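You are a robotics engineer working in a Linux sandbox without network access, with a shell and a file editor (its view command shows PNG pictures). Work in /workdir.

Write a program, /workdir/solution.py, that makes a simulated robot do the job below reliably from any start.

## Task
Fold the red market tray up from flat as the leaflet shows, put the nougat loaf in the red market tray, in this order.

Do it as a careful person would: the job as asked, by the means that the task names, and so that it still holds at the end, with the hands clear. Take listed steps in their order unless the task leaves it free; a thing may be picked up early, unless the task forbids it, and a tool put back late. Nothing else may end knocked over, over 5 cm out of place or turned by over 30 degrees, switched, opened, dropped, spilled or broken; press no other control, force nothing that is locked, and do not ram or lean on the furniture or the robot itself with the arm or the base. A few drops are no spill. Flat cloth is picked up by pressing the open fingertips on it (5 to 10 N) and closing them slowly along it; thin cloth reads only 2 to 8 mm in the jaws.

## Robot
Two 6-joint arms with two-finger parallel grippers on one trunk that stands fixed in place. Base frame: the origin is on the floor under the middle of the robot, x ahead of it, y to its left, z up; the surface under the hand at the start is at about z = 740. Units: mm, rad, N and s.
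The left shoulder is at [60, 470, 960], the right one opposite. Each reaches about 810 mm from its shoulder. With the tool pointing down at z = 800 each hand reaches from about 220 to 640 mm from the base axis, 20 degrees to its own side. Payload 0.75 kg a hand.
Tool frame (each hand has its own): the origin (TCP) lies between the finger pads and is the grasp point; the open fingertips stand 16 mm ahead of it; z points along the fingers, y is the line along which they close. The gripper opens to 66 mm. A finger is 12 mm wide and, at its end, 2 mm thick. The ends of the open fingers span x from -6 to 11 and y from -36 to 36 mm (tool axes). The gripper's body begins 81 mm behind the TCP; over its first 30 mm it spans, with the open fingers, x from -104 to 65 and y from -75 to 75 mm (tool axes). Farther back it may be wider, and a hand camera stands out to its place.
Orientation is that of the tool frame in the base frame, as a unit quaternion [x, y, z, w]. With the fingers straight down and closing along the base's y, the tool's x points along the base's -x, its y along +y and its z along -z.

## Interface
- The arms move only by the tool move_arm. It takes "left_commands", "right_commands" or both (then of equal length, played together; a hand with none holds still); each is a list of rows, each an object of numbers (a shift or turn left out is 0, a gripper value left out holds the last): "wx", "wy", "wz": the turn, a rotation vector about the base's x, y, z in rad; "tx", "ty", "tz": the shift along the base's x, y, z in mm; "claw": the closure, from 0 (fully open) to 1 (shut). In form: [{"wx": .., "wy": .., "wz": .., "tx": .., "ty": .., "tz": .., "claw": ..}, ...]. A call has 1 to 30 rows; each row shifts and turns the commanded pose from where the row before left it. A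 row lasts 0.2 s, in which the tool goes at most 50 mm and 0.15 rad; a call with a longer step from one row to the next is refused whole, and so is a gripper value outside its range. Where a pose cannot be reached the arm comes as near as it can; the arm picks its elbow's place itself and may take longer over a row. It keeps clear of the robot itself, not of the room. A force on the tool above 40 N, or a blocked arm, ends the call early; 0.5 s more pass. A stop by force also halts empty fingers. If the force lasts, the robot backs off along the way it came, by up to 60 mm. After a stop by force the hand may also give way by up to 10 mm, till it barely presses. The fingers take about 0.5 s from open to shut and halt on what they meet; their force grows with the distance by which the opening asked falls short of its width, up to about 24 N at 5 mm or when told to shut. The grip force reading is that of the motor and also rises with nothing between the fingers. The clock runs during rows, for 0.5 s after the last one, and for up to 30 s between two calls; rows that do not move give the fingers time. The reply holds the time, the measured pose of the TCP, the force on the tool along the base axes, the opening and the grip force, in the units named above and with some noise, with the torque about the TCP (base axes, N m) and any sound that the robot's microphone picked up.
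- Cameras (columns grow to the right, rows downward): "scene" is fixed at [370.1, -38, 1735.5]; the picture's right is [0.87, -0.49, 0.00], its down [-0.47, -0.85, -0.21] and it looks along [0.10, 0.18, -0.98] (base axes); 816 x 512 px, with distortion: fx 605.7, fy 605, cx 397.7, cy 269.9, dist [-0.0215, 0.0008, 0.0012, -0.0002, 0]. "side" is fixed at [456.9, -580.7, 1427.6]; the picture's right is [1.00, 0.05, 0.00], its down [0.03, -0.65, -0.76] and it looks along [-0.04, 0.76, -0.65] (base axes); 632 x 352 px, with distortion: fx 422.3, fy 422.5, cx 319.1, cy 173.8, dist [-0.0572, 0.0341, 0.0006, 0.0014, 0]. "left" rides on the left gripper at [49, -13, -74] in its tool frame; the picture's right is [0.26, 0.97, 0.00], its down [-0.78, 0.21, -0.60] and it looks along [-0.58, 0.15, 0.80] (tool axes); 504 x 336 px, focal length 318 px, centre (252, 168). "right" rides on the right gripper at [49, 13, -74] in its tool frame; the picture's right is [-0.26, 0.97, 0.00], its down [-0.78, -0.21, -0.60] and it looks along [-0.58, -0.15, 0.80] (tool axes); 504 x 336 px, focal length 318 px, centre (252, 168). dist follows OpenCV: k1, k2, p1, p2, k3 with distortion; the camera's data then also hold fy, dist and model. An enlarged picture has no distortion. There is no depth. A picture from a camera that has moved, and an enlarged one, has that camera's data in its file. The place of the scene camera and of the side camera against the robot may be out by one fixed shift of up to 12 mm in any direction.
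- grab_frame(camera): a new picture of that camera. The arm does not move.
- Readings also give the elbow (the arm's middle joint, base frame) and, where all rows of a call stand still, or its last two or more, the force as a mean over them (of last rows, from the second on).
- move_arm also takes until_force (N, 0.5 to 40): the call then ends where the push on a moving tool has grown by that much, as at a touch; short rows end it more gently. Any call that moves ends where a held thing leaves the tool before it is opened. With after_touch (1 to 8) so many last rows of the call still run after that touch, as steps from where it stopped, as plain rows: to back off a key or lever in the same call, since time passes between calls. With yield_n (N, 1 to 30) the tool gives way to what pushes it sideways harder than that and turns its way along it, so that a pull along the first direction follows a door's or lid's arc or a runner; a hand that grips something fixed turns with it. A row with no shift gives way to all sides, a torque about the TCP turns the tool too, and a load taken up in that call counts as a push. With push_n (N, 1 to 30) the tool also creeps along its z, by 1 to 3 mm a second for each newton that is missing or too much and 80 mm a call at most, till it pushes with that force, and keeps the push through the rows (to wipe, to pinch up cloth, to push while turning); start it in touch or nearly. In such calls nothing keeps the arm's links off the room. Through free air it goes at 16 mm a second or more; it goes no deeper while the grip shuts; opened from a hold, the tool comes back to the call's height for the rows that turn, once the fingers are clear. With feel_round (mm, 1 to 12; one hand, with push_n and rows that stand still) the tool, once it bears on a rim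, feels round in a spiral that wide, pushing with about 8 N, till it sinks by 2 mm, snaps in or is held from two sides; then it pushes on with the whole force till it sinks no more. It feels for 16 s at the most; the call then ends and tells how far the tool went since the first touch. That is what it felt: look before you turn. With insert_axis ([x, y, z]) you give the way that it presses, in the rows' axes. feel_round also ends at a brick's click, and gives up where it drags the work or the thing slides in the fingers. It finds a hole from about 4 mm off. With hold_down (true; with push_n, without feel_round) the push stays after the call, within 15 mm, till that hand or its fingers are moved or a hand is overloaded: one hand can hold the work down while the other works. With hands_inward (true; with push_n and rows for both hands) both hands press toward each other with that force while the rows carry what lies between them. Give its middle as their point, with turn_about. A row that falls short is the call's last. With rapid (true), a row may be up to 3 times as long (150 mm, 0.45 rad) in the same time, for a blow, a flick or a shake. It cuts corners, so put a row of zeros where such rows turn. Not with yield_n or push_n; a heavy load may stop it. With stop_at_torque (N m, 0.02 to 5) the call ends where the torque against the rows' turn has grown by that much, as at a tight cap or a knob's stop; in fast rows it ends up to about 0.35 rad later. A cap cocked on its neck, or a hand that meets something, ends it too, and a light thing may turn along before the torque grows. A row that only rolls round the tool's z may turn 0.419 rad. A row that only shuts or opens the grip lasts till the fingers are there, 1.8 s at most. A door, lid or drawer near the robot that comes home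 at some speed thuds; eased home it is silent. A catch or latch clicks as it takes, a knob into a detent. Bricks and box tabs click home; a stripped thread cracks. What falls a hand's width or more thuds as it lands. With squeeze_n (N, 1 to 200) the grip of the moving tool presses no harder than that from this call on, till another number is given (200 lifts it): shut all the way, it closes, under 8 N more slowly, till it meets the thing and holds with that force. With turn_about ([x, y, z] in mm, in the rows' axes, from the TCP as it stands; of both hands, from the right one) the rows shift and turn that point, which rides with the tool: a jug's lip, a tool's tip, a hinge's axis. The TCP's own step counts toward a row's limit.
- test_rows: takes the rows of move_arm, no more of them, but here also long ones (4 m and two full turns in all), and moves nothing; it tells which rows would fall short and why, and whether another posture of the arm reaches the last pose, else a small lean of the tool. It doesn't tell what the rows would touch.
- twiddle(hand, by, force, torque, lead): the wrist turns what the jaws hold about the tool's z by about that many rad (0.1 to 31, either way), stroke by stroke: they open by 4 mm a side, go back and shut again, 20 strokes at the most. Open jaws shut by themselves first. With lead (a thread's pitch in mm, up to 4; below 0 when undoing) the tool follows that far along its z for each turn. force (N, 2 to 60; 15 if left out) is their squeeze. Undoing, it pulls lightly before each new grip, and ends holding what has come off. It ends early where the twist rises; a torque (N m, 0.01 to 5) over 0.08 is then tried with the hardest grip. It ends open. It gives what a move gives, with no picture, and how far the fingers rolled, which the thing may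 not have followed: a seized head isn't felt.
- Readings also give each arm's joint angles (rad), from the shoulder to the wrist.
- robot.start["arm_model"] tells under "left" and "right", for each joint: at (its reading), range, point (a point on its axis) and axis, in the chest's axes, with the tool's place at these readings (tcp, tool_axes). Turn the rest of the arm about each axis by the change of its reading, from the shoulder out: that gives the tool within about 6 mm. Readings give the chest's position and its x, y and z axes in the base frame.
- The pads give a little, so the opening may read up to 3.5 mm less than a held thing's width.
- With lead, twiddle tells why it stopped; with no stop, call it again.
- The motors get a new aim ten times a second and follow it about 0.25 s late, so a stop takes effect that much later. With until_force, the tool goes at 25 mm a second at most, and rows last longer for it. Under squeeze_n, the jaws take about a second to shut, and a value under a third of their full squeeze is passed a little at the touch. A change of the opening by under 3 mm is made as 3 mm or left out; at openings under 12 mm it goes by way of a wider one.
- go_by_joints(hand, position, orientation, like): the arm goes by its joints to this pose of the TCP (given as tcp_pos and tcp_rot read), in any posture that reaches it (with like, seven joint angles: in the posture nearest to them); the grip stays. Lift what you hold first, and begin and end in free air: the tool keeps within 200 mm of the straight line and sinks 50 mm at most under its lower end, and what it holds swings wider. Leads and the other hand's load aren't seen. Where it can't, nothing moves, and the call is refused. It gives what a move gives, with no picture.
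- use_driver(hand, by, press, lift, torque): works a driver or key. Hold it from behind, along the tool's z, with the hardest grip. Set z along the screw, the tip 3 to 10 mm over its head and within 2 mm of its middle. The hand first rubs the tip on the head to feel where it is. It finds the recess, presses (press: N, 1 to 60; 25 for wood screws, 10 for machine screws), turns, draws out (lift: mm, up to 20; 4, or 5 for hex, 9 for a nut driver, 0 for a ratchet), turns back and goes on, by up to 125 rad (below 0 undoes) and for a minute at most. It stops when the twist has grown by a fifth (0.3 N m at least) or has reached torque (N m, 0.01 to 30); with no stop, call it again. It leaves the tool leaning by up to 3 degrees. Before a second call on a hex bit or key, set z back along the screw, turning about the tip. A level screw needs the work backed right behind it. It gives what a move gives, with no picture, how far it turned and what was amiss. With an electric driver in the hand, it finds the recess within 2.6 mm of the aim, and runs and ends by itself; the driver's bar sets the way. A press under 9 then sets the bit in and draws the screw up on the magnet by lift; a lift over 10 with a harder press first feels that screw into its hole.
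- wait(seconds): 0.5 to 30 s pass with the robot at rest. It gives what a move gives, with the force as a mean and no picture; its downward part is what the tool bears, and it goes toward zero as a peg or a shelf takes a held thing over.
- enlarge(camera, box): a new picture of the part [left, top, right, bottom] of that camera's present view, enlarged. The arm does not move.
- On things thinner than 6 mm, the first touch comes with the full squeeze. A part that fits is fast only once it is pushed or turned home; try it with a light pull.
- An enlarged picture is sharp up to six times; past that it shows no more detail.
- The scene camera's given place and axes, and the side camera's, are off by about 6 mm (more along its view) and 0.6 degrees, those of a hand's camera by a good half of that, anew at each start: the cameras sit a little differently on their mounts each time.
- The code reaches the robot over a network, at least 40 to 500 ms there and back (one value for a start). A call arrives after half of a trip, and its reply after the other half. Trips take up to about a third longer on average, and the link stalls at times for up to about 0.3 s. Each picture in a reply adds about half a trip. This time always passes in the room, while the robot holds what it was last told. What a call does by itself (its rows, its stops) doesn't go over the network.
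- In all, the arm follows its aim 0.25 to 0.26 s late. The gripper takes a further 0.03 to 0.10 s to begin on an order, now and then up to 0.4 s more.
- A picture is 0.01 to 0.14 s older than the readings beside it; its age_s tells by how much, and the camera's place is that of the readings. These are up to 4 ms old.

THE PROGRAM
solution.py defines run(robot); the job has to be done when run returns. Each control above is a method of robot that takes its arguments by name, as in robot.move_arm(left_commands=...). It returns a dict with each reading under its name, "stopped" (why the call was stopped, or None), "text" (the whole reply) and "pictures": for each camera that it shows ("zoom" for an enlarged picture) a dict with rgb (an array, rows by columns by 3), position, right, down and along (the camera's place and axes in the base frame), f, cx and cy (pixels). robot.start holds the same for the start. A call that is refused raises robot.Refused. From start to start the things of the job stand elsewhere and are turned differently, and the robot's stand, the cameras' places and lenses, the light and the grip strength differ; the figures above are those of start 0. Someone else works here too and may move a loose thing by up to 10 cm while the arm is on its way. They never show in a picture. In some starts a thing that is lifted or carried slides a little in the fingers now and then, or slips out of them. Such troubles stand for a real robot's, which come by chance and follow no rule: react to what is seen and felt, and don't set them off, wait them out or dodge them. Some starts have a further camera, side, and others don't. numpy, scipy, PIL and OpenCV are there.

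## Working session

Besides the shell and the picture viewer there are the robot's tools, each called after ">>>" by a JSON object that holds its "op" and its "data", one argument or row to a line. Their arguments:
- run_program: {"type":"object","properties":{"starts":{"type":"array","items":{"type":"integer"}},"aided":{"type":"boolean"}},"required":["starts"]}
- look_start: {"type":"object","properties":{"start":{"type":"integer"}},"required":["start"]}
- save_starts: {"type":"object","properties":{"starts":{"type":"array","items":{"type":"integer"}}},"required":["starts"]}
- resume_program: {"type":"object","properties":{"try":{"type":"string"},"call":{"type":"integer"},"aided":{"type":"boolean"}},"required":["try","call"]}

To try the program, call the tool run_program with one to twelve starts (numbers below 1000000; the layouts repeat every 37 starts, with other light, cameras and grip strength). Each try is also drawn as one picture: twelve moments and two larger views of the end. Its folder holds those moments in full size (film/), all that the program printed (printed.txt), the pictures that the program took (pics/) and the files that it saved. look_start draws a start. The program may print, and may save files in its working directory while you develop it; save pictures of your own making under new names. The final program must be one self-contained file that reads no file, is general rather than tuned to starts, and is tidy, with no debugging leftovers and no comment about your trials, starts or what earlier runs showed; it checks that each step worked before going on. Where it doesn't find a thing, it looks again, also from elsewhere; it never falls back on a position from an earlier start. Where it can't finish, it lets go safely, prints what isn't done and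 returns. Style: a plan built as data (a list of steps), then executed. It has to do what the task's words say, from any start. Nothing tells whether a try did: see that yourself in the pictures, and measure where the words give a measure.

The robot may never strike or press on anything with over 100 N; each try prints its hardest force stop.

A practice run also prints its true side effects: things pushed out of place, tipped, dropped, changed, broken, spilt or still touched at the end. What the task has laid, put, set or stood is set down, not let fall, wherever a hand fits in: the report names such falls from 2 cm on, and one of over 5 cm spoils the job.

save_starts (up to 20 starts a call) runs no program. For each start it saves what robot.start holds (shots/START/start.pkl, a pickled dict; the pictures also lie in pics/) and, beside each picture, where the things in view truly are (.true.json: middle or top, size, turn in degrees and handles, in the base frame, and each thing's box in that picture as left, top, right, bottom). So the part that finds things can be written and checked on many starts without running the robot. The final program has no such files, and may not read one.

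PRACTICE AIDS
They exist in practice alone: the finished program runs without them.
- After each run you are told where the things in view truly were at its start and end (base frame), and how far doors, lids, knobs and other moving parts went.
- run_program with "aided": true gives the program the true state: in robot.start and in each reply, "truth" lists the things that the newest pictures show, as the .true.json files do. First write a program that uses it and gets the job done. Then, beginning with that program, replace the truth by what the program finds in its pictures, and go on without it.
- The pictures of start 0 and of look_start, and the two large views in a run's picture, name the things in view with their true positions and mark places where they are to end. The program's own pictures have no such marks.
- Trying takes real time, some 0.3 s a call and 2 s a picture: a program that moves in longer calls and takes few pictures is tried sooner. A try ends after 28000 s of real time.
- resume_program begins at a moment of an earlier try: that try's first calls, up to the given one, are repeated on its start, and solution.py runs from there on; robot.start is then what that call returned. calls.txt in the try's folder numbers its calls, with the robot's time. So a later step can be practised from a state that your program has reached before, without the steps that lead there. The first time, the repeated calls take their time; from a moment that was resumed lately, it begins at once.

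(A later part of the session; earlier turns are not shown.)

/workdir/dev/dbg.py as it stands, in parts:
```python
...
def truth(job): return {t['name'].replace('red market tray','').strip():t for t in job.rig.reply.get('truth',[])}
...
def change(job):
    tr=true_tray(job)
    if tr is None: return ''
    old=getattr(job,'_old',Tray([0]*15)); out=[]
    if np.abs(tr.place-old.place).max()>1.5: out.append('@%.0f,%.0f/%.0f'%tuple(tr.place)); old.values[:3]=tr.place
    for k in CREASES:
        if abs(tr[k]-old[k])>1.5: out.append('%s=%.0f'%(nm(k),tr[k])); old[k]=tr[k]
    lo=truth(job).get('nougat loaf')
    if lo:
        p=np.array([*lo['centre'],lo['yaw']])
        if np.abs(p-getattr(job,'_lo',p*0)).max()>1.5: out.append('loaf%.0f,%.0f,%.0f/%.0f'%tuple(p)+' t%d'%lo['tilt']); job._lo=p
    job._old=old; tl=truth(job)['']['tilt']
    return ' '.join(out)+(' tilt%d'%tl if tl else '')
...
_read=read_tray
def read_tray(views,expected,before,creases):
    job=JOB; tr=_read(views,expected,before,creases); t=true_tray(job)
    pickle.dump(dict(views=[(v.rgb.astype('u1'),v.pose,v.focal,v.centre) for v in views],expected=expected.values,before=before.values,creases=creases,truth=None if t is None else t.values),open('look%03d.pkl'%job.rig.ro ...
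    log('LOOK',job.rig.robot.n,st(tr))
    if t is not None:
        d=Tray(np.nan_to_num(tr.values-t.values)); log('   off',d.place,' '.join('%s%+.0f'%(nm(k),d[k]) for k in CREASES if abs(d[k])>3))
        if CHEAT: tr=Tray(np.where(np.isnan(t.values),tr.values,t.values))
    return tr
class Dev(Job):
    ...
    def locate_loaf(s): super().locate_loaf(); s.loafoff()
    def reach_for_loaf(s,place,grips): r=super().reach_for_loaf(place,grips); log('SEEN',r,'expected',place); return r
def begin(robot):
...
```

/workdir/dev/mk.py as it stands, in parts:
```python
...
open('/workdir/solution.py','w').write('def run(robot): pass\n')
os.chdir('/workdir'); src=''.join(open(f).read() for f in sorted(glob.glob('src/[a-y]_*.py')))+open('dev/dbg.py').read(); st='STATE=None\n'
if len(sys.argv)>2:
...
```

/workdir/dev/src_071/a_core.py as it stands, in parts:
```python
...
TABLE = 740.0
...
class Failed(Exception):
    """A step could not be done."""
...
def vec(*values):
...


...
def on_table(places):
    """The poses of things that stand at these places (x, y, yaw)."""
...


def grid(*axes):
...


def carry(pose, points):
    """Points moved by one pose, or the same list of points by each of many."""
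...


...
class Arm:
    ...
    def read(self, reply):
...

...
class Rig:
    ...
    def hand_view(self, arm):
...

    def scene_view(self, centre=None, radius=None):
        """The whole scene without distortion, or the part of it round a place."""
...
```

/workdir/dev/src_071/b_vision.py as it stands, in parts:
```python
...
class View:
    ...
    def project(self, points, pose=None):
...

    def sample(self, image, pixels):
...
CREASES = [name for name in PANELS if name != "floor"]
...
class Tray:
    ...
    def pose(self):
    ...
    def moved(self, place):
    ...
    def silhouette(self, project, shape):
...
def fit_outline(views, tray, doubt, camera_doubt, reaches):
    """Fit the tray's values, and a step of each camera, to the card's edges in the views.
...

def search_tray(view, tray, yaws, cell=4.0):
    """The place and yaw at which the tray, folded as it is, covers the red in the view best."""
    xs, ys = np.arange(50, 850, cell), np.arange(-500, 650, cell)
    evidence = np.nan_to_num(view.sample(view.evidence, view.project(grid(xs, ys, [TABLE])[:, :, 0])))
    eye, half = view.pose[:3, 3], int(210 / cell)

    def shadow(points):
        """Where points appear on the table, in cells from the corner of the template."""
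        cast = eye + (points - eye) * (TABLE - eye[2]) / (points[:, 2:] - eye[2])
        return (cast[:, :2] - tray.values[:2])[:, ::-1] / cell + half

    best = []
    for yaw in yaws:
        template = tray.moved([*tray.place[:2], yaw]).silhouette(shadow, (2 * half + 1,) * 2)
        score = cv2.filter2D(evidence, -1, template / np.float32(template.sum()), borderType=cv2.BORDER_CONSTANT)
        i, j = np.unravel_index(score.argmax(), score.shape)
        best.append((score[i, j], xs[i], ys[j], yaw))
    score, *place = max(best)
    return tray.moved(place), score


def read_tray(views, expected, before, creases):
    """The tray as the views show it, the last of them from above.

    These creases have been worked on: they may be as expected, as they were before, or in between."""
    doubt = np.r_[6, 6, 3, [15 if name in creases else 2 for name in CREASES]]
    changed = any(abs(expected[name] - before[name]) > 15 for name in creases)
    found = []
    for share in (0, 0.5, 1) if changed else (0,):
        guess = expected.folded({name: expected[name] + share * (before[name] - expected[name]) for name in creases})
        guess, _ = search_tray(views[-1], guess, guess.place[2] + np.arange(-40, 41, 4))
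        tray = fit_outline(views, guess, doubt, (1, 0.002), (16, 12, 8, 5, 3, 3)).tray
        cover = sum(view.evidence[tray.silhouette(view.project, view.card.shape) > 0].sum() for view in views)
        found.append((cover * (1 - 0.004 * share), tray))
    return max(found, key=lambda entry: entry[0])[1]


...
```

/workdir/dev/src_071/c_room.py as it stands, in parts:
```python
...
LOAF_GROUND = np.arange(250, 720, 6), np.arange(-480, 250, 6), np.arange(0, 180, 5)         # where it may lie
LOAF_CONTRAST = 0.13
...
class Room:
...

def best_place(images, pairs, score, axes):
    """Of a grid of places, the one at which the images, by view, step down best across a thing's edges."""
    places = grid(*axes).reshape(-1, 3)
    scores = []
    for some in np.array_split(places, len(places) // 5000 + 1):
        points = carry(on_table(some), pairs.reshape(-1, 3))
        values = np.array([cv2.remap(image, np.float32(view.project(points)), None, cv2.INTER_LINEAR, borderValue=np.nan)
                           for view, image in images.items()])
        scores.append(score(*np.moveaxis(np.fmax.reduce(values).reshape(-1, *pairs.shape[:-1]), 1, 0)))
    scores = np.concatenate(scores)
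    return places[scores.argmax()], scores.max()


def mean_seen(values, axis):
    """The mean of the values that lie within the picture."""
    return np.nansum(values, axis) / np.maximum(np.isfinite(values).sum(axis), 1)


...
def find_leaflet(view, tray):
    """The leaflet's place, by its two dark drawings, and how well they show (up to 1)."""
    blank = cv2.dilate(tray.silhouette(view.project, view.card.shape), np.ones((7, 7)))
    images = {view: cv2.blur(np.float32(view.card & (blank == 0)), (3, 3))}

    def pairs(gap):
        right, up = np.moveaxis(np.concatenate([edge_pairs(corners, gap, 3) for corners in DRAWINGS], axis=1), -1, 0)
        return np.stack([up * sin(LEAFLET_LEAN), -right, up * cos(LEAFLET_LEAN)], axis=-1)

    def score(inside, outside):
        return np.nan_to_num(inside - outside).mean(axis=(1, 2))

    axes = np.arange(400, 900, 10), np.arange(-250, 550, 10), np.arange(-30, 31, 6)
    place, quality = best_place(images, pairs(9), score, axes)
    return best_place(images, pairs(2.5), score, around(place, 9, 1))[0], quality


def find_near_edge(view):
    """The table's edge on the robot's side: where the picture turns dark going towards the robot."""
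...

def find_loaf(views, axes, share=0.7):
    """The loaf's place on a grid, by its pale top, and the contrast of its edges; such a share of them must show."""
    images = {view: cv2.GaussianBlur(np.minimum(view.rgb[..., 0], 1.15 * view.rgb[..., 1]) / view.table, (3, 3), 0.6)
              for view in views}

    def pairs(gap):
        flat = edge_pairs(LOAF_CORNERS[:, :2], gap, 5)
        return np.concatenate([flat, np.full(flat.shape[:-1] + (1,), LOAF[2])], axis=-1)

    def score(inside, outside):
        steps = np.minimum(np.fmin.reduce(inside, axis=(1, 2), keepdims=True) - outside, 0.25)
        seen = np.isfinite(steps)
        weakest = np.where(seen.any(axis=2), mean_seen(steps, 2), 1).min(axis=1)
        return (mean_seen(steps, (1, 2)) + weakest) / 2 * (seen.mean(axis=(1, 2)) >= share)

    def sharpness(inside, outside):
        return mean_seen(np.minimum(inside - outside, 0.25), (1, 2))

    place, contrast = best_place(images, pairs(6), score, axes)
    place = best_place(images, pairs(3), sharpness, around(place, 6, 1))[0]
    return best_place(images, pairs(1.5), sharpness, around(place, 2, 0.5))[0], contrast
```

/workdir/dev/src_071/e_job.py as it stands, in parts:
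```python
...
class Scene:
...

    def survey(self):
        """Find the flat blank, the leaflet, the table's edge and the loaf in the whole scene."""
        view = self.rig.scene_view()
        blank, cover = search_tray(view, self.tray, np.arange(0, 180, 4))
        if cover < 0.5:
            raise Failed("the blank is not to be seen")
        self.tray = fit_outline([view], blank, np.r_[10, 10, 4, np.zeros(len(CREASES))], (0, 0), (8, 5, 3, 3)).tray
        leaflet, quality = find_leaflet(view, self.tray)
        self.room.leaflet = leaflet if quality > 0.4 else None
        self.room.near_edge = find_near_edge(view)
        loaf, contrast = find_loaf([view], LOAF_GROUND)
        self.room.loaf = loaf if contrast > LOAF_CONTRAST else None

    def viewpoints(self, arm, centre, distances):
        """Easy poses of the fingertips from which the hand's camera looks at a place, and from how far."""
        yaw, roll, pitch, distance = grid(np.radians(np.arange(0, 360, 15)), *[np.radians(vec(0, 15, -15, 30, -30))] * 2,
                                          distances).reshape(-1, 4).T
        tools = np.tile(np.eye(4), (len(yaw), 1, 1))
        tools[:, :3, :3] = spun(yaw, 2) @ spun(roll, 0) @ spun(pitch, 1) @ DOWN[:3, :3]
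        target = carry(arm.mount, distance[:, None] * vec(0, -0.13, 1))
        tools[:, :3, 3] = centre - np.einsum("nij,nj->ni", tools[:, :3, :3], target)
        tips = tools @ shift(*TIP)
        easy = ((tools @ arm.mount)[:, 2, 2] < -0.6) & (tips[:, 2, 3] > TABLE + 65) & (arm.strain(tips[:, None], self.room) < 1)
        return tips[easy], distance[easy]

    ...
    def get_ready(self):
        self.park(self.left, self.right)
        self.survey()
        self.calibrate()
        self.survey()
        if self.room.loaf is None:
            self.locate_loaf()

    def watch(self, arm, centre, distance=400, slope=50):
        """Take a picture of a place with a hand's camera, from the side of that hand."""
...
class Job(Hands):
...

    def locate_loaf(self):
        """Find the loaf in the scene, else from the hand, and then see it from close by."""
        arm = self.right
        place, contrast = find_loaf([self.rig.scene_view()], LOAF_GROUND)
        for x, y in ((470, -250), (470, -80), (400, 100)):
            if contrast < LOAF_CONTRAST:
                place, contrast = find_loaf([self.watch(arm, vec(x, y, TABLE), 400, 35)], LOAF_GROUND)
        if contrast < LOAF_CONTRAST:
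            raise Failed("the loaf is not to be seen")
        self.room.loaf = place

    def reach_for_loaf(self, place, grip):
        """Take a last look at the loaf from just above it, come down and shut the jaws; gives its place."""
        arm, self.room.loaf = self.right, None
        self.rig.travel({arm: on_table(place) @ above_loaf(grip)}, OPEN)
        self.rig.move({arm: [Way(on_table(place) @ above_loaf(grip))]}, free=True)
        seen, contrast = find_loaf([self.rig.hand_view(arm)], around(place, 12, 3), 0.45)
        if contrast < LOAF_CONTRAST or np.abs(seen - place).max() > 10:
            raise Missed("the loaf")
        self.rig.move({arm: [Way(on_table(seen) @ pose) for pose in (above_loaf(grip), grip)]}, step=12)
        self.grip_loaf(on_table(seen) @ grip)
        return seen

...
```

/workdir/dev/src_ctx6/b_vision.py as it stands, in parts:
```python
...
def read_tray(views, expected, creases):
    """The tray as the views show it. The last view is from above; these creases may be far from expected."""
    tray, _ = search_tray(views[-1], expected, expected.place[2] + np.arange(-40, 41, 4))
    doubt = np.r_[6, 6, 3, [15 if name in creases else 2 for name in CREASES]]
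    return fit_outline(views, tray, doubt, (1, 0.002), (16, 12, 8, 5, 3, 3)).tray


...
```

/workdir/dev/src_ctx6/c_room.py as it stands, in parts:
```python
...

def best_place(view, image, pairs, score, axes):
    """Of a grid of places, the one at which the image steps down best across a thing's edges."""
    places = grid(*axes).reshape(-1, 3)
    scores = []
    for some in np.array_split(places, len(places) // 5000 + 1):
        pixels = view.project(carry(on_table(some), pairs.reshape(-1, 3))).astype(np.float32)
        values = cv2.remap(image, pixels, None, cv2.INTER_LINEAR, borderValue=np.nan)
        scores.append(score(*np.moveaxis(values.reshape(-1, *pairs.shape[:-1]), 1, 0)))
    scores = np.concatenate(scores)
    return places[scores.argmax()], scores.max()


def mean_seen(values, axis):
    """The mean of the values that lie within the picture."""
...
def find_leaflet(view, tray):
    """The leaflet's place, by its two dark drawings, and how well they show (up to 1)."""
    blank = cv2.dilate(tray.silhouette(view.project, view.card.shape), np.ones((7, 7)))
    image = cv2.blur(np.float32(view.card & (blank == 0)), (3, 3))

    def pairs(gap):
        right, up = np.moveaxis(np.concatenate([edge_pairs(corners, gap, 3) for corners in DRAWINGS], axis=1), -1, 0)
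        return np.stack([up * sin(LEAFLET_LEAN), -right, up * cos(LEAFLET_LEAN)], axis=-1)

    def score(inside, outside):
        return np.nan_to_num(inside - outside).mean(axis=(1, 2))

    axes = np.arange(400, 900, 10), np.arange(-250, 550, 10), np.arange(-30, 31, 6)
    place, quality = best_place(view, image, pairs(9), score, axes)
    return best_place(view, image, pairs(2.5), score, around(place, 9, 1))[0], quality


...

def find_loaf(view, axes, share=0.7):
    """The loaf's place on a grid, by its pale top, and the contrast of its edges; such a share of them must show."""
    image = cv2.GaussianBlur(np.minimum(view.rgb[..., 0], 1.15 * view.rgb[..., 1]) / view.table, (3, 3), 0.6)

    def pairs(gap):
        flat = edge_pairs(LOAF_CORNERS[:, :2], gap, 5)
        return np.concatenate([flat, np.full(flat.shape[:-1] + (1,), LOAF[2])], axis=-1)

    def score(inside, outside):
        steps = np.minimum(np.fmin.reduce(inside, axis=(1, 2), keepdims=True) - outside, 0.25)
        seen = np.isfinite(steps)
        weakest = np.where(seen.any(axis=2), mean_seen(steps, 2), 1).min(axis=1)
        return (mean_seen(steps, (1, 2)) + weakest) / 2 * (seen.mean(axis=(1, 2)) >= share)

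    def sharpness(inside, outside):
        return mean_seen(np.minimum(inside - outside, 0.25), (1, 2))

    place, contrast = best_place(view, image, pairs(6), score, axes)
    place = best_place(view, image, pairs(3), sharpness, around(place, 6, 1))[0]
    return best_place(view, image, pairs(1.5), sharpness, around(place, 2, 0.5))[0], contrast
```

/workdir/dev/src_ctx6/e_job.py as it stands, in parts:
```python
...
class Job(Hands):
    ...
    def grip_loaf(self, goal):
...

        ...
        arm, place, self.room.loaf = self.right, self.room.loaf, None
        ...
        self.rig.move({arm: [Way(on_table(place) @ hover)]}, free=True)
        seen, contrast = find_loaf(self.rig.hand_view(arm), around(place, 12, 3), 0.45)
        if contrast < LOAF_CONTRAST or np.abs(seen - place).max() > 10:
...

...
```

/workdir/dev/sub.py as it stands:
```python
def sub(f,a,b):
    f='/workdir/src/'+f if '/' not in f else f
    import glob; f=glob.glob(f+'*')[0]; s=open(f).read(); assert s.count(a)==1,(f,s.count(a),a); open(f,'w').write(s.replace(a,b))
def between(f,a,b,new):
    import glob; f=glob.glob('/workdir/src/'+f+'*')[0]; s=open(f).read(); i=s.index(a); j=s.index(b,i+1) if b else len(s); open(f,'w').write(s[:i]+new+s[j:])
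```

```bash
cd /workdir && python3 - <<'E'
exec(open('dev/sub.py').read())
between('b_','def search_tray(','def read_tray','''def search_tray(views, tray, yaws, cell=4.0):
    """The place and yaw at which the tray, folded as it is, covers the red in the views best, and how well (up to 1)."""
    xs, ys, half = np.arange(50, 850, cell), np.arange(-500, 650, cell), int(230 / cell)
    table = grid(xs, ys, [TABLE])[:, :, 0]
    evidence = {view: np.nan_to_num(view.sample(view.evidence, view.project(table))) for view in views}

    def cover(view, yaw):
        def shadow(points):
            """Where points appear on the table, in cells from the corner of the template."""
            eye = view.pose[:3, 3]
            cast = eye + (points - eye) * (TABLE - eye[2]) / (points[:, 2:] - eye[2])
            return (cast[:, :2] - tray.place[:2])[:, ::-1] / cell + half

        template = tray.moved([*tray.place[:2], yaw]).silhouette(shadow, (2 * half + 1,) * 2)
        return cv2.filter2D(evidence[view], -1, template / np.float32(template.sum()), borderType=cv2.BORDER_CONSTANT)

    scores = np.array([np.mean([cover(view, yaw) for view in views], axis=0) for yaw in yaws])
    k, i, j = np.unravel_index(scores.argmax(), scores.shape)
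    return tray.moved([xs[i], ys[j], yaws[k]]), scores.max()


''')
sub('b_','search_tray(views[-1], guess,','search_tray(views, guess,')
sub('b_','The tray as the views show it, the last of them from above.','The tray as the views show it.')
between('e_','    def survey(self):','    def viewpoints','''    def views(self):
        """Pictures of the table: the whole scene, and then from the hands for as long as more are asked for."""
        yield self.rig.scene_view()
        for arm, x, y in ((self.right, 470, -250), (self.right, 450, -60), (self.left, 430, 100), (self.left, 450, 260)):
            yield self.watch(arm, vec(x, y, TABLE), 400, 35)

    def locate_blank(self):
        for view in self.views():
            blank, cover = search_tray([view], self.tray, np.arange(0, 180, 4))
            if cover > 0.5:
                doubt = np.r_[10, 10, 4, np.zeros(len(CREASES))]
                self.tray = fit_outline([view], blank, doubt, (0, 0), (8, 5, 3, 3)).tray
                return
        raise Failed("the blank is not to be seen")

    def locate_loaf(self):
        for view in self.views():
            place, contrast = find_loaf(view, LOAF_GROUND)
            if contrast > LOAF_CONTRAST:
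                self.room.loaf = place
                return
        raise Failed("the loaf is not to be seen")

    def survey(self):
        """Find the flat blank, the leaflet, the table's edge and the loaf."""
        view = self.rig.scene_view()
        self.locate_blank()
        leaflet, quality = find_leaflet(view, self.tray)
        self.room.leaflet = leaflet if quality > 0.4 else None
        self.room.near_edge = find_near_edge(view)
        self.locate_loaf()

''')
between('e_','    def locate_loaf(self):\n        """Find the loaf in the scene','    def reach_for_loaf','')
sub('e_','''        self.survey()
        if self.room.loaf is None:
            self.locate_loaf()
''','''        self.survey()
''')
sub('e_','find_loaf([self.rig.hand_view(arm)],','find_loaf(self.rig.hand_view(arm),')
# single-view best_place again
between('c_','def best_place(','def mean_seen','''def best_place(view, image, pairs, score, axes):
    """Of a grid of places, the one at which the image steps down best across a thing's edges."""
    places = grid(*axes).reshape(-1, 3)
    scores = []
    for some in np.array_split(places, len(places) // 5000 + 1):
        pixels = view.project(carry(on_table(some), pairs.reshape(-1, 3))).astype(np.float32)
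        values = cv2.remap(image, pixels, None, cv2.INTER_LINEAR, borderValue=np.nan)
        scores.append(score(*np.moveaxis(values.reshape(-1, *pairs.shape[:-1]), 1, 0)))
    scores = np.concatenate(scores)
    return places[scores.argmax()], scores.max()


''')
sub('c_','images = {view: cv2.blur(np.float32(view.card & (blank == 0)), (3, 3))}','image = cv2.blur(np.float32(view.card & (blank == 0)), (3, 3))')
sub('c_','def find_loaf(views, axes','def find_loaf(view, axes')
sub('c_','''    images = {view: cv2.GaussianBlur(np.minimum(view.rgb[..., 0], 1.15 * view.rgb[..., 1]) / view.table, (3, 3), 0.6)
              for view in views}
''','''    image = cv2.GaussianBlur(np.minimum(view.rgb[..., 0], 1.15 * view.rgb[..., 1]) / view.table, (3, 3), 0.6)
''')
s=open('src/c_room.py').read().replace('best_place(images,','best_place(view, image,'); open('src/c_room.py','w').write(s)
sub('dev/dbg.py',"    job._old=old;","""    lf=truth(job).get('leaflet')
    if lf:
        p=np.array([*lf['centre'],lf['yaw']]); job._lf=getattr(job,'_lf',p)
        if np.abs(p-job._lf).max()>1.5: out.append('LEAFLET MOVED %s'%(p-job._lf)); job._lf=p
    job._old=old;""")
sub('dev/S',"        elif ' tilt' in l and '|' in l and int(re.search(r'tilt(\\d+)',l).group(1))>14: out.append('TILT')","        elif 'LEAFLET' in l: out.append(l[l.index('LEAFLET'):][:45])\n        elif ' tilt' in l and '|' in l and int(re.search(r'tilt(\\d+)',l).group(1))>19: out.append('TILT')")
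E
(python3 dev/v2.py 071_start1_ 071_start2 071_start9 > /tmp/v2a.txt &  python3 dev/v2.py 071_start11 071_start14 071_start17 > /tmp/v2b.txt; wait); cat /tmp/v2a.txt /tmp/v2b.txt | grep -E "\] [a-z]" | grep -vE "\] (w\+-[5-9]\(8.\)|t[+-]-[0-9]+\((8|9).\)| |i[+-]\+[5-9]\(..\))+ \|" | cut -c1-130; wc -l /tmp/v2?.txt
```

```text
071_start2 098 [-0.1 -0.2 -0.7] e-++14(-1) | exp e++24/12 2.3s
071_start2 113 [-0.8  0.4 -0.4] e-++14(-1) | exp  2.6s
071_start2 123 [-0.8 -0.6 -0.5] e-++14(-1) | exp  2.5s
071_start2 132 [-0.8  0.9  0.1] e-++14(-1) | exp  1.0s
071_start2 142 [-2.   1.9 -0.3] e-++13(-1) | exp e+-26/10 2.3s
071_start2 151 [ 1.  -0.3 -0.6] e-++13(-1) | exp  0.6s
071_start2 160 [ 3.3 -0.3 -0.1] e-++13(-1) | exp  0.7s
071_start2 220 [-0.2 -0.7 -0.5] e+++5(83) | exp  2.1s
071_start2 231 [ 0.5 -0.8 -0.7] e+++5(83) | exp  1.7s
071_start2 236 [1.8 0.2 0. ] e+++5(83) | exp  0.6s
071_start2 245 [ 0.2 -0.5 -0.1] e+++5(83) | exp  0.6s
071_start2 267 [-0.4  0.2  0.2] e+++9(79) | exp  1.9s
071_start2 381 [ 0.6 -4.4  0.3] w++6(90) o+-5(89) t+-20(88) i-+4(90) | exp  2.4s
071_start2 386 [ 0.4 -1.5 -0. ] o+-5(89) t+-20(88) t--5(89) i-+4(90) | exp  1.0s
071_start2 409 [ 3.7  0.1 -0.8] t+-21(88) t--5(89) i-+4(90) | exp  0.7s
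071_start9 138 [-2.1  1.2  0.4] e+++13(12) | exp e++25/12 2.3s
071_start9 147 [ 0.8 -0.6 -0.3] e+++13(13) | exp  0.8s
071_start9 156 [ 1.8 -0.2 -0.1] e+++13(13) | exp  0.8s
071_start9 168 [ 1.8  0.2 -0.4] e+++13(13) | exp  2.6s
071_start9 179 [ 2.4 -0.1 -0.1] e+++13(13) e--+5(84) | exp  2.3s
071_start9 184 [ 1.4 -1.3 -0.2] e+++13(13) e--+5(84) | exp  0.7s
071_start9 195 [ 1.4 -0.5  0.3] e+++12(13) e--+5(84) | exp  0.7s
071_start9 204 [-0.3 -1.3  0.1] e+++12(13) e--+5(84) | exp  0.7s
071_start9 215 [ 0.1 -1.4 -0.5] e--+5(84) | exp  2.2s
071_start9 226 [-0.3 -0.1  0.3] e++-4(82) e--+4(84) | exp  2.3s
071_start9 231 [0.1 0.2 0.2] e--+4(84) | exp  0.8s
071_start9 263 [ 0.3 -0.6  0.4] t+-9(78) i++9(2) | exp  2.8s
071_start9 297 [-0.3 -1.2 -0.2] e--+4(84) t+-18(88) | exp  2.6s
071_start9 302 [ 1.5 -0.3 -0.1] e--+4(84) t+-20(88) | exp  0.9s
071_start9 311 [ 1.5 -2.1 -0.4] e--+4(84) t+-20(88) | exp  0.9s
071_start9 342 [ 2.2 -0.   0.6] t+-21(88) t--4(78) i-+4(2) | exp  2.5s
071_start9 368 [ 1.7 -1.3 -0.3] w+-5(91) t+-21(88) t--9(89) i-+4(90) | exp  2.9s
071_start9 373 [ 0.5 -0.6  0.4] t+-22(88) t--12(89) i-+4(90) | exp  1.0s
071_start9 391 [ 1.4 -0.6  0.2] t+-22(88) t--12(89) i-+4(90) | exp  0.9s
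071_start11 222 [-1.   0.8  0.8] e++-6(83) | exp  2.1s
071_start11 233 [-1.2  0.3  0.7] e++-6(83) | exp  1.8s
071_start11 238 [-0.2  0.1  0.6] e++-6(83) | exp  0.6s
071_start11 247 [-0.4  0.4  0.8] e++-6(83) | exp  0.6s
071_start11 270 [-0.3  0.8  0.3] e++-6(83) t+-10(80) i++11(2) | exp  1.7s
071_start11 354 [ 0.2  2.2 -0.1] e-++4(80) t+-22(88) t--8(80) i-+11(2) | exp  2.1s
071_start11 380 [-0.9 -0.7  0.2] o+-5(89) t+-23(88) t--13(90) i-+4(90) | exp  2.3s
071_start14 262 [ 0.  -0.5  0.1] e++-4(84) | exp  2.5s
071_start14 386 [2.1 1.1 0.4] e-++8(77) t+-20(87) t--4(80) | exp  2.6s
071_start14 415 [ 2.  -0.4  0. ] t+-21(88) o-+4(89) t--7(89) | exp  2.4s
071_start14 420 [ 0.1 -0.1  0.1] t+-22(88) t--8(89) i-+4(90) | exp  0.8s
071_start14 430 [-0.  -0.9  0. ] t+-23(89) i++4(91) t--10(89) i-+4(90) | exp  0.9s
071_start14 454 [1.1 2.1 0. ] t+-24(89) i++4(90) t--10(89) i-+4(90) | exp  0.8s
071_start17 107 [-2.7  0.4  0.2] e++-6(23) | exp  2.2s
071_start17 266 [0.6 0.2 0.4] e+++4(79) | exp o+12/22 4.2s
071_start17 349 [ 3.6 -0.1 -0.4] t+-17(83) t--7(87) i-+7(2) | exp t-76/87 3.6s
  56 /tmp/v2a.txt
  88 /tmp/v2b.txt
 144 total
```

```bash
cd /workdir && wc -l src/*.py && cat src/a_core.py
```

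```text
  362 src/a_core.py
  290 src/b_vision.py
  123 src/c_room.py
  219 src/d_plans.py
  555 src/e_job.py
   32 src/f_plan.py
   12 src/z_run.py
 1593 total
"""Fold the red market tray up from flat and put the nougat loaf into it.

Lengths are in mm, forces in N and angles in degrees (joint angles in rad).
A pose is a 4 x 4 matrix.
"""
import math
from collections import namedtuple
from itertools import product

import cv2
import numpy as np
from scipy.ndimage import map_coordinates, maximum_filter
from scipy.optimize import least_squares
from scipy.spatial.transform import Rotation

TABLE = 740.0
HANDS = ("left", "right")


class Failed(Exception):
    """A step could not be done."""


class Missed(Exception):
    """A grip came to nothing; the step may be tried again."""


# ---------------------------------------------------------------- poses

def vec(*values):
    return np.array(values, float)


def sin(degrees):
    return math.sin(math.radians(degrees))


def cos(degrees):
    return math.cos(math.radians(degrees))


def shift(x=0.0, y=0.0, z=0.0):
    pose = np.eye(4)
    pose[:3, 3] = x, y, z
    return pose


def turn(rotvec):
    pose = np.eye(4)
    pose[:3, :3] = cv2.Rodrigues(np.array(rotvec, float))[0]
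    return pose


def rot_x(degrees):
    return turn([np.radians(degrees), 0, 0])


def rot_y(degrees):
    return turn([0, np.radians(degrees), 0])


def rot_z(degrees):
    return turn([0, 0, np.radians(degrees)])


def inverse(pose):
    return np.linalg.inv(pose)


def spun(radians, axis):
    """Rotation matrices about a coordinate axis, for an array of angles."""
    i, j = (axis + 1) % 3, (axis + 2) % 3
    matrices = np.zeros(np.shape(radians) + (3, 3))
    matrices[..., axis, axis] = 1
    matrices[..., i, i] = matrices[..., j, j] = np.cos(radians)
    matrices[..., j, i], matrices[..., i, j] = np.sin(radians), -np.sin(radians)
    return matrices


def on_table(places):
    """The poses of things that stand at these places (x, y, yaw)."""
    places = np.asarray(places, float)
    poses = np.zeros(places.shape[:-1] + (4, 4)) + shift(0, 0, TABLE)
    poses[..., :3, :3], poses[..., :2, 3] = spun(np.radians(places[..., 2]), 2), places[..., :2]
    return poses


def grid(*axes):
    return np.stack(np.meshgrid(*axes, indexing="ij"), axis=-1)


def carry(pose, points):
    """Points moved by one pose, or the same list of points by each of many."""
    origin = pose[:3, 3] if pose.ndim == 2 else pose[..., None, :3, 3]
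    return np.asarray(points, float) @ np.swapaxes(pose[..., :3, :3], -1, -2) + origin


def difference(to, start):
    """Shift and rotation vector, in base axes, that lead from one pose to another."""
    rotvec = Rotation.from_matrix(to[:3, :3] @ start[:3, :3].T).as_rotvec()
    return np.r_[to[:3, 3] - start[:3, 3], rotvec]


def displaced(pose, step):
    """The pose after a shift and a turn about its own origin, both in base axes."""
    moved = turn(step[3:]) @ pose
    moved[:3, 3] = pose[:3, 3] + step[:3]
    return moved


def wrap(degrees, period=360):
    return (degrees + period / 2) % period - period / 2


DOWN = np.diag([-1.0, 1.0, -1.0, 1.0])      # fingers straight down, closing along y
FLIPS = (DOWN, rot_z(180) @ DOWN)           # the two ways round that the jaws can stand
TIP = vec(0, 0, 16)                         # between the fingertips, in the tool frame
WRIST = vec(0, 0, -200)                     # where the wrist's axes meet
OPEN = 66.0
# Corners of the gripper's body in the tool frame: its rail and the cameras on either side.
BODY = np.array([(x, side * y, z) for x, y in ((15, 75), (-15, 75), (65, 22), (-104, 25))
                 for side in (1, -1) for z in (-81, -115)], float)
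FINGERS = vec((0, 38, 16), (0, -38, 16))    # the outer sides of the open fingertips
ALOFT = 95.0                                # the height over the table at which the hands travel
GIVE = vec(40, 40, 8, 0.12, 0.12, 0.12)     # the most that a command may lead the tool by


# ---------------------------------------------------------------- arms

# A waypoint: the pose of the working point of the tool, the force that it is to exert
# there (base axes) and the opening of the jaws.
Way = namedtuple("Way", "pose force opening", defaults=(None, None))


class Arm:
    """Kinematics of one arm, with the give and the friction of its joints."""

    JOINTS = [0, 1, 3, 4, 5, 6]
    UPPER_ARM, FOREARM, CROOK = 305.84, 300.0, 0.1958           # the upper arm is crooked by that many rad
    STIFFNESS = vec(43, 265, 227, 10.4, 37, 10.4)               # N m / rad
    DEAD_BAND = vec(1.9, 12.4, 6.8, 3.8, 2.9, 3.2) / 1000       # rad

    def __init__(self, name, start):
        model = start["arm_model"][name]
        chest = np.round(start["chest position"])
        self.name = name
        self.side = 1 if name == "left" else -1
        self.home = np.array(model["at"])[self.JOINTS]
        self.limits = np.array(model["range"])[self.JOINTS]
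        self.points = np.array(model["point"])[self.JOINTS] + chest
        self.axes = np.array(model["axis"], float)[self.JOINTS]
        self.axes /= np.linalg.norm(self.axes, axis=1)[:, None]
        self.home_tool = shift(*(model["tcp"] + chest)) @ turn(
            Rotation.from_matrix(np.transpose(model["tool_axes"])).as_rotvec())
        self.zero = np.zeros(6)         # what the joint readings are off by
        self.slack = np.zeros(6)        # the side of its dead band that each joint is on
        self.read(start)
        self.mount = inverse(self.reading) @ camera_pose(start["pictures"][name])
        self.command = shift(*self.reading[:3, 3] + vec(0, 0, 7)) @ DOWN
        self.aim = self.tool

    def read(self, reply):
        rotvec = Rotation.from_quat(reply[self.name + "_tcp_rot"]).as_rotvec()
        self.reading = shift(*reply[self.name + "_tcp_pos"]) @ turn(rotvec)
        self.angles = self.solve(self.reading, np.array(reply[self.name + "_joint angles"])[self.JOINTS])
        self.force = np.array(reply[self.name + "_ft_force"])
        self.moment = np.array(reply[self.name + "_moment"])
        self.opening = reply[self.name + "_grip_width"]

    @property
    def tool(self):
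        """Where the tool truly is."""
        return self.forward(self.angles + self.zero)[0]

    @property
    def tips(self):
        return self.tool @ shift(*TIP)

    def forward(self, angles):
        """The tool's pose, and a point on and the direction of each joint's axis."""
        pose, points, axes = np.eye(4), [], []
        for point, axis, angle in zip(self.points, self.axes, angles - self.home):
            points.append(carry(pose, point))
            axes.append(pose[:3, :3] @ axis)
            pose = pose @ shift(*point) @ turn(axis * angle) @ shift(*-point)
        return pose @ self.home_tool, np.array(points), np.array(axes)

    def solve(self, pose, angles):
        for _ in range(40):
            tool, points, axes = self.forward(angles)
            error = difference(pose, tool)
            if np.abs(error[:3]).max() < 0.01 and np.abs(error[3:]).max() < 5e-5:
                break
            jacobian = np.c_[np.cross(axes, tool[:3, 3] - points), axes].T
            step = np.linalg.lstsq(jacobian, error, rcond=None)[0]
            angles = angles + step * min(1, 0.3 / np.abs(step).max())
        return angles

    def stretch(self, tools):
        """From the shoulder to the wrist, for one pose of the tool or many."""
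        return tools[..., :3, :3] @ WRIST + tools[..., :3, 3] - self.points[1]

    def posture(self, tools):
        """The joint angles for poses of the tool, with the elbow up and the wrist bent forward."""
        x, y, z = np.moveaxis(self.stretch(tools), -1, 0)
        bearing, slope = np.arctan2(y, x), np.arctan2(np.hypot(x, y), z)
        reach = np.sqrt(x * x + y * y + z * z)
        upper, fore = (slope + sign * np.arccos(np.clip((a * a + reach ** 2 - b * b) / (2 * a * reach), -1, 1))
                       for sign, a, b in ((-1, self.UPPER_ARM, self.FOREARM), (1, self.FOREARM, self.UPPER_ARM)))
        hand = spun(-fore, 1) @ spun(-bearing, 2) @ tools[..., :3, :3]
        return np.stack([-self.side * bearing, upper - self.CROOK, fore - upper + self.CROOK,
                         -self.side * np.arctan2(hand[..., 1, 2], hand[..., 0, 2]),
                         np.arccos(np.clip(hand[..., 2, 2], -1, 1)),
                         -self.side * np.arctan2(hand[..., 2, 1], -hand[..., 2, 0])], -1)

    def strain(self, poses, room):
        """How awkward it is to take the fingertips through a row of poses, or each of many rows: up to 1 will do."""
        tools = np.array(poses) @ shift(*-TIP)
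        reach = np.linalg.norm(self.stretch(tools), axis=-1)
        roll, bend, spin = np.moveaxis(self.posture(tools)[..., 3:], -1, 0)
        body, fingers = carry(tools, BODY), carry(tools, FINGERS)
        return np.max([(reach - 480) / 85, (360 - reach) / 120, (1 - bend) / 0.65, (bend - 1.6) / 0.5,
                       np.abs(roll) - 1, (np.abs(np.unwrap(spin)) - 1.8) / 1.1,
                       (55 - room.clearance(body).min(axis=-1)) / 40, (40 - room.clearance(fingers).min(axis=-1)) / 40,
                       (TABLE + 40 - body[..., 2].min(axis=-1)) / 32], axis=(0, -1))

    def command_for(self, angles, force, point):
        """The pose to command so that the joints rest at these angles and exert the force."""
        tool, points, axes = self.forward(angles)
        loads = [((points[2] + points[4]) / 2, vec(0, 0, 10.0), 3),
                 (points[4] + 0.45 * (tool[:3, 3] - points[4]), vec(0, 0, 1.57), 6)]
        if force is not None:
            loads.append((carry(tool, point), force, 6))
        torque = np.zeros(6)
        for place, load, n in loads:
            torque[:n] += np.sum(np.cross(place - points[:n], load) * axes[:n], axis=1) / 1000
        aim = angles - self.zero + self.DEAD_BAND * self.slack + torque / self.STIFFNESS
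        return self.forward(aim)[0]

    def plan(self, ways, point, step):
        """Commanded poses and openings, row by row, that take the working point along the ways."""
        angles = self.solve(self.aim, self.angles + self.zero)
        here, rows = self.aim @ shift(*point), []
        for way in ways:
            whole = difference(way.pose, here)
            count = int(np.ceil(max(np.linalg.norm(whole[:3]) / step, np.linalg.norm(whole[3:]) / 0.11, 1)))
            for i in range(1, count + 1):
                self.aim = displaced(here, whole * i / count) @ shift(*-point)
                before, angles = angles, self.solve(self.aim, angles)
                self.slack = np.clip(self.slack + (angles - before) / 0.001, -1, 1)
                if way.force is not None and way.force[2] < 0:
                    self.slack[1] = 1
                rows.append((self.command_for(angles, way.force, point), way.opening))
            here = way.pose
        return rows

    def row(self, command, opening):
        step = difference(command, self.command)
        step[:3] *= min(1, 49 / (np.linalg.norm(step[:3]) + 1e-9))
        step[3:] *= min(1, 0.149 / (np.linalg.norm(step[3:]) + 1e-9))
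        self.command = displaced(self.command, step)
        row = dict(zip(("tx", "ty", "tz", "wx", "wy", "wz"), map(float, step)))
        if opening is not None:
            row["claw"] = float(np.clip(1 - opening / OPEN, 0, 1))
        return row


class Rig:
    """Both arms and the cameras."""

    def __init__(self, robot):
        self.robot = robot
        self.arms = {name: Arm(name, robot.start) for name in HANDS}
        self.left, self.right = self.arms.values()
        self.room = Room()
        self.scene_error = np.zeros(6)
        self.clicks = 0
        self.reply = robot.start

    def take(self, reply):
        self.reply = reply
        self.clicks += sum(line.count("click") for line in reply["text"].splitlines() if line.startswith("heard"))
        if "left_tcp_pos" in reply:
            for arm in self.arms.values():
                arm.read(reply)
        return reply

    def move(self, paths, point=TIP, step=30, rest=0, free=False, **options):
        """Lead the arms along their ways. A free move touches nothing, so it shows what the command is off by."""
        rows = {}
        for arm, ways in paths.items():
            if free:
                arm.aim = arm.tool
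            rows[arm] = arm.plan(ways, np.asarray(point, float), step)
        count = max(map(len, rows.values())) + rest + free
        for first in range(0, count, 30):
            commands = {arm.name + "_commands": [arm.row(*planned[min(i, len(planned) - 1)])
                                                 for i in range(first, min(count, first + 30))]
                        for arm, planned in rows.items()}
            if self.take(self.robot.move_arm(**commands, **options))["stopped"]:
                for arm in paths:
                    arm.command, arm.aim = arm.reading, arm.tool
                return False
        if free:
            for arm in paths:
                miss = difference(arm.tool, arm.aim)
                far = np.linalg.norm(miss[:3]) > 8 or np.linalg.norm(miss[3:]) > 0.04
                arm.command = displaced(arm.command, miss * (1 if far else 0.7))
        return True

    def wait(self, seconds):
        self.take(self.robot.wait(seconds=seconds))

    def follow(self, arm, ways, within=3.0):
        """Lead the fingertips along ways that meet resistance, making up for the arm's give."""
        bias = np.zeros(6)
        for way in ways:
            for _ in range(3):
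                if self.move({arm: [way._replace(pose=displaced(way.pose, bias))]}, step=15):
                    miss = difference(way.pose, arm.tips)
                    bias = np.clip(bias + 0.6 * miss, -GIVE, GIVE)
                    if np.linalg.norm(miss[:3]) < within:
                        break

    def travel(self, goals, opening=None, **options):
        """Take the fingertips to these poses joint by joint, high over everything on the table."""
        paths = {}
        for arm, goal in goals.items():
            start, end = arm.angles + arm.zero, arm.posture(goal @ shift(*-TIP))
            count = int(np.abs(end - start) @ vec(7, 7, 6, 5, 5, 5)) + 2
            between = [arm.forward(angles)[0] @ shift(*TIP) for angles in np.linspace(start, end, count)[1:-1]]
            poses = [self.aloft(pose) for pose in (arm.tips, *between, goal)] + [goal]
            paths[arm] = [Way(poses[0])] + [Way(pose, opening=opening) for pose in poses[1:]]
        return self.move(paths, step=40, free=True, **options)

    def aloft(self, pose):
        """The pose of the fingertips, raised till the hand is clear of everything."""
        for rise in np.arange(0, 200, 10) + max(0, TABLE + ALOFT - pose[2, 3]):
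            raised = shift(0, 0, rise) @ pose
            body = carry(raised, BODY - TIP)
            if self.room.clearance(body).min() > 25 and body[:, 2].min() > TABLE + ALOFT:
                break
        return raised

    def hand_view(self, arm):
        picture = self.take(self.robot.grab_frame(camera=arm.name))["pictures"][arm.name]
        return View(picture, arm.tool @ arm.mount)

    def scene_view(self, centre=None, radius=None):
        """The whole scene without distortion, or the part of it round a place."""
        camera = self.robot.start["pictures"]["scene"]
        height, width = camera["rgb"].shape[:2]
        box = [0, 0, width, height]
        if centre is not None:
            x, y, z = carry(inverse(camera_pose(camera)), centre)
            half = min(radius * camera["f"] / z, height / 2) * vec(width / height, 1)
            middle = np.clip(vec(camera["cx"], camera["cy"]) + camera["f"] * vec(x, y) / z,
                             half, vec(width, height) - half)
            box = [int(v) for v in (*(middle - half), *(middle + half))]
        picture = self.take(self.robot.enlarge(camera="scene", box=box))["pictures"]["zoom"]
        return View(picture, displaced(camera_pose(picture), self.scene_error))
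```

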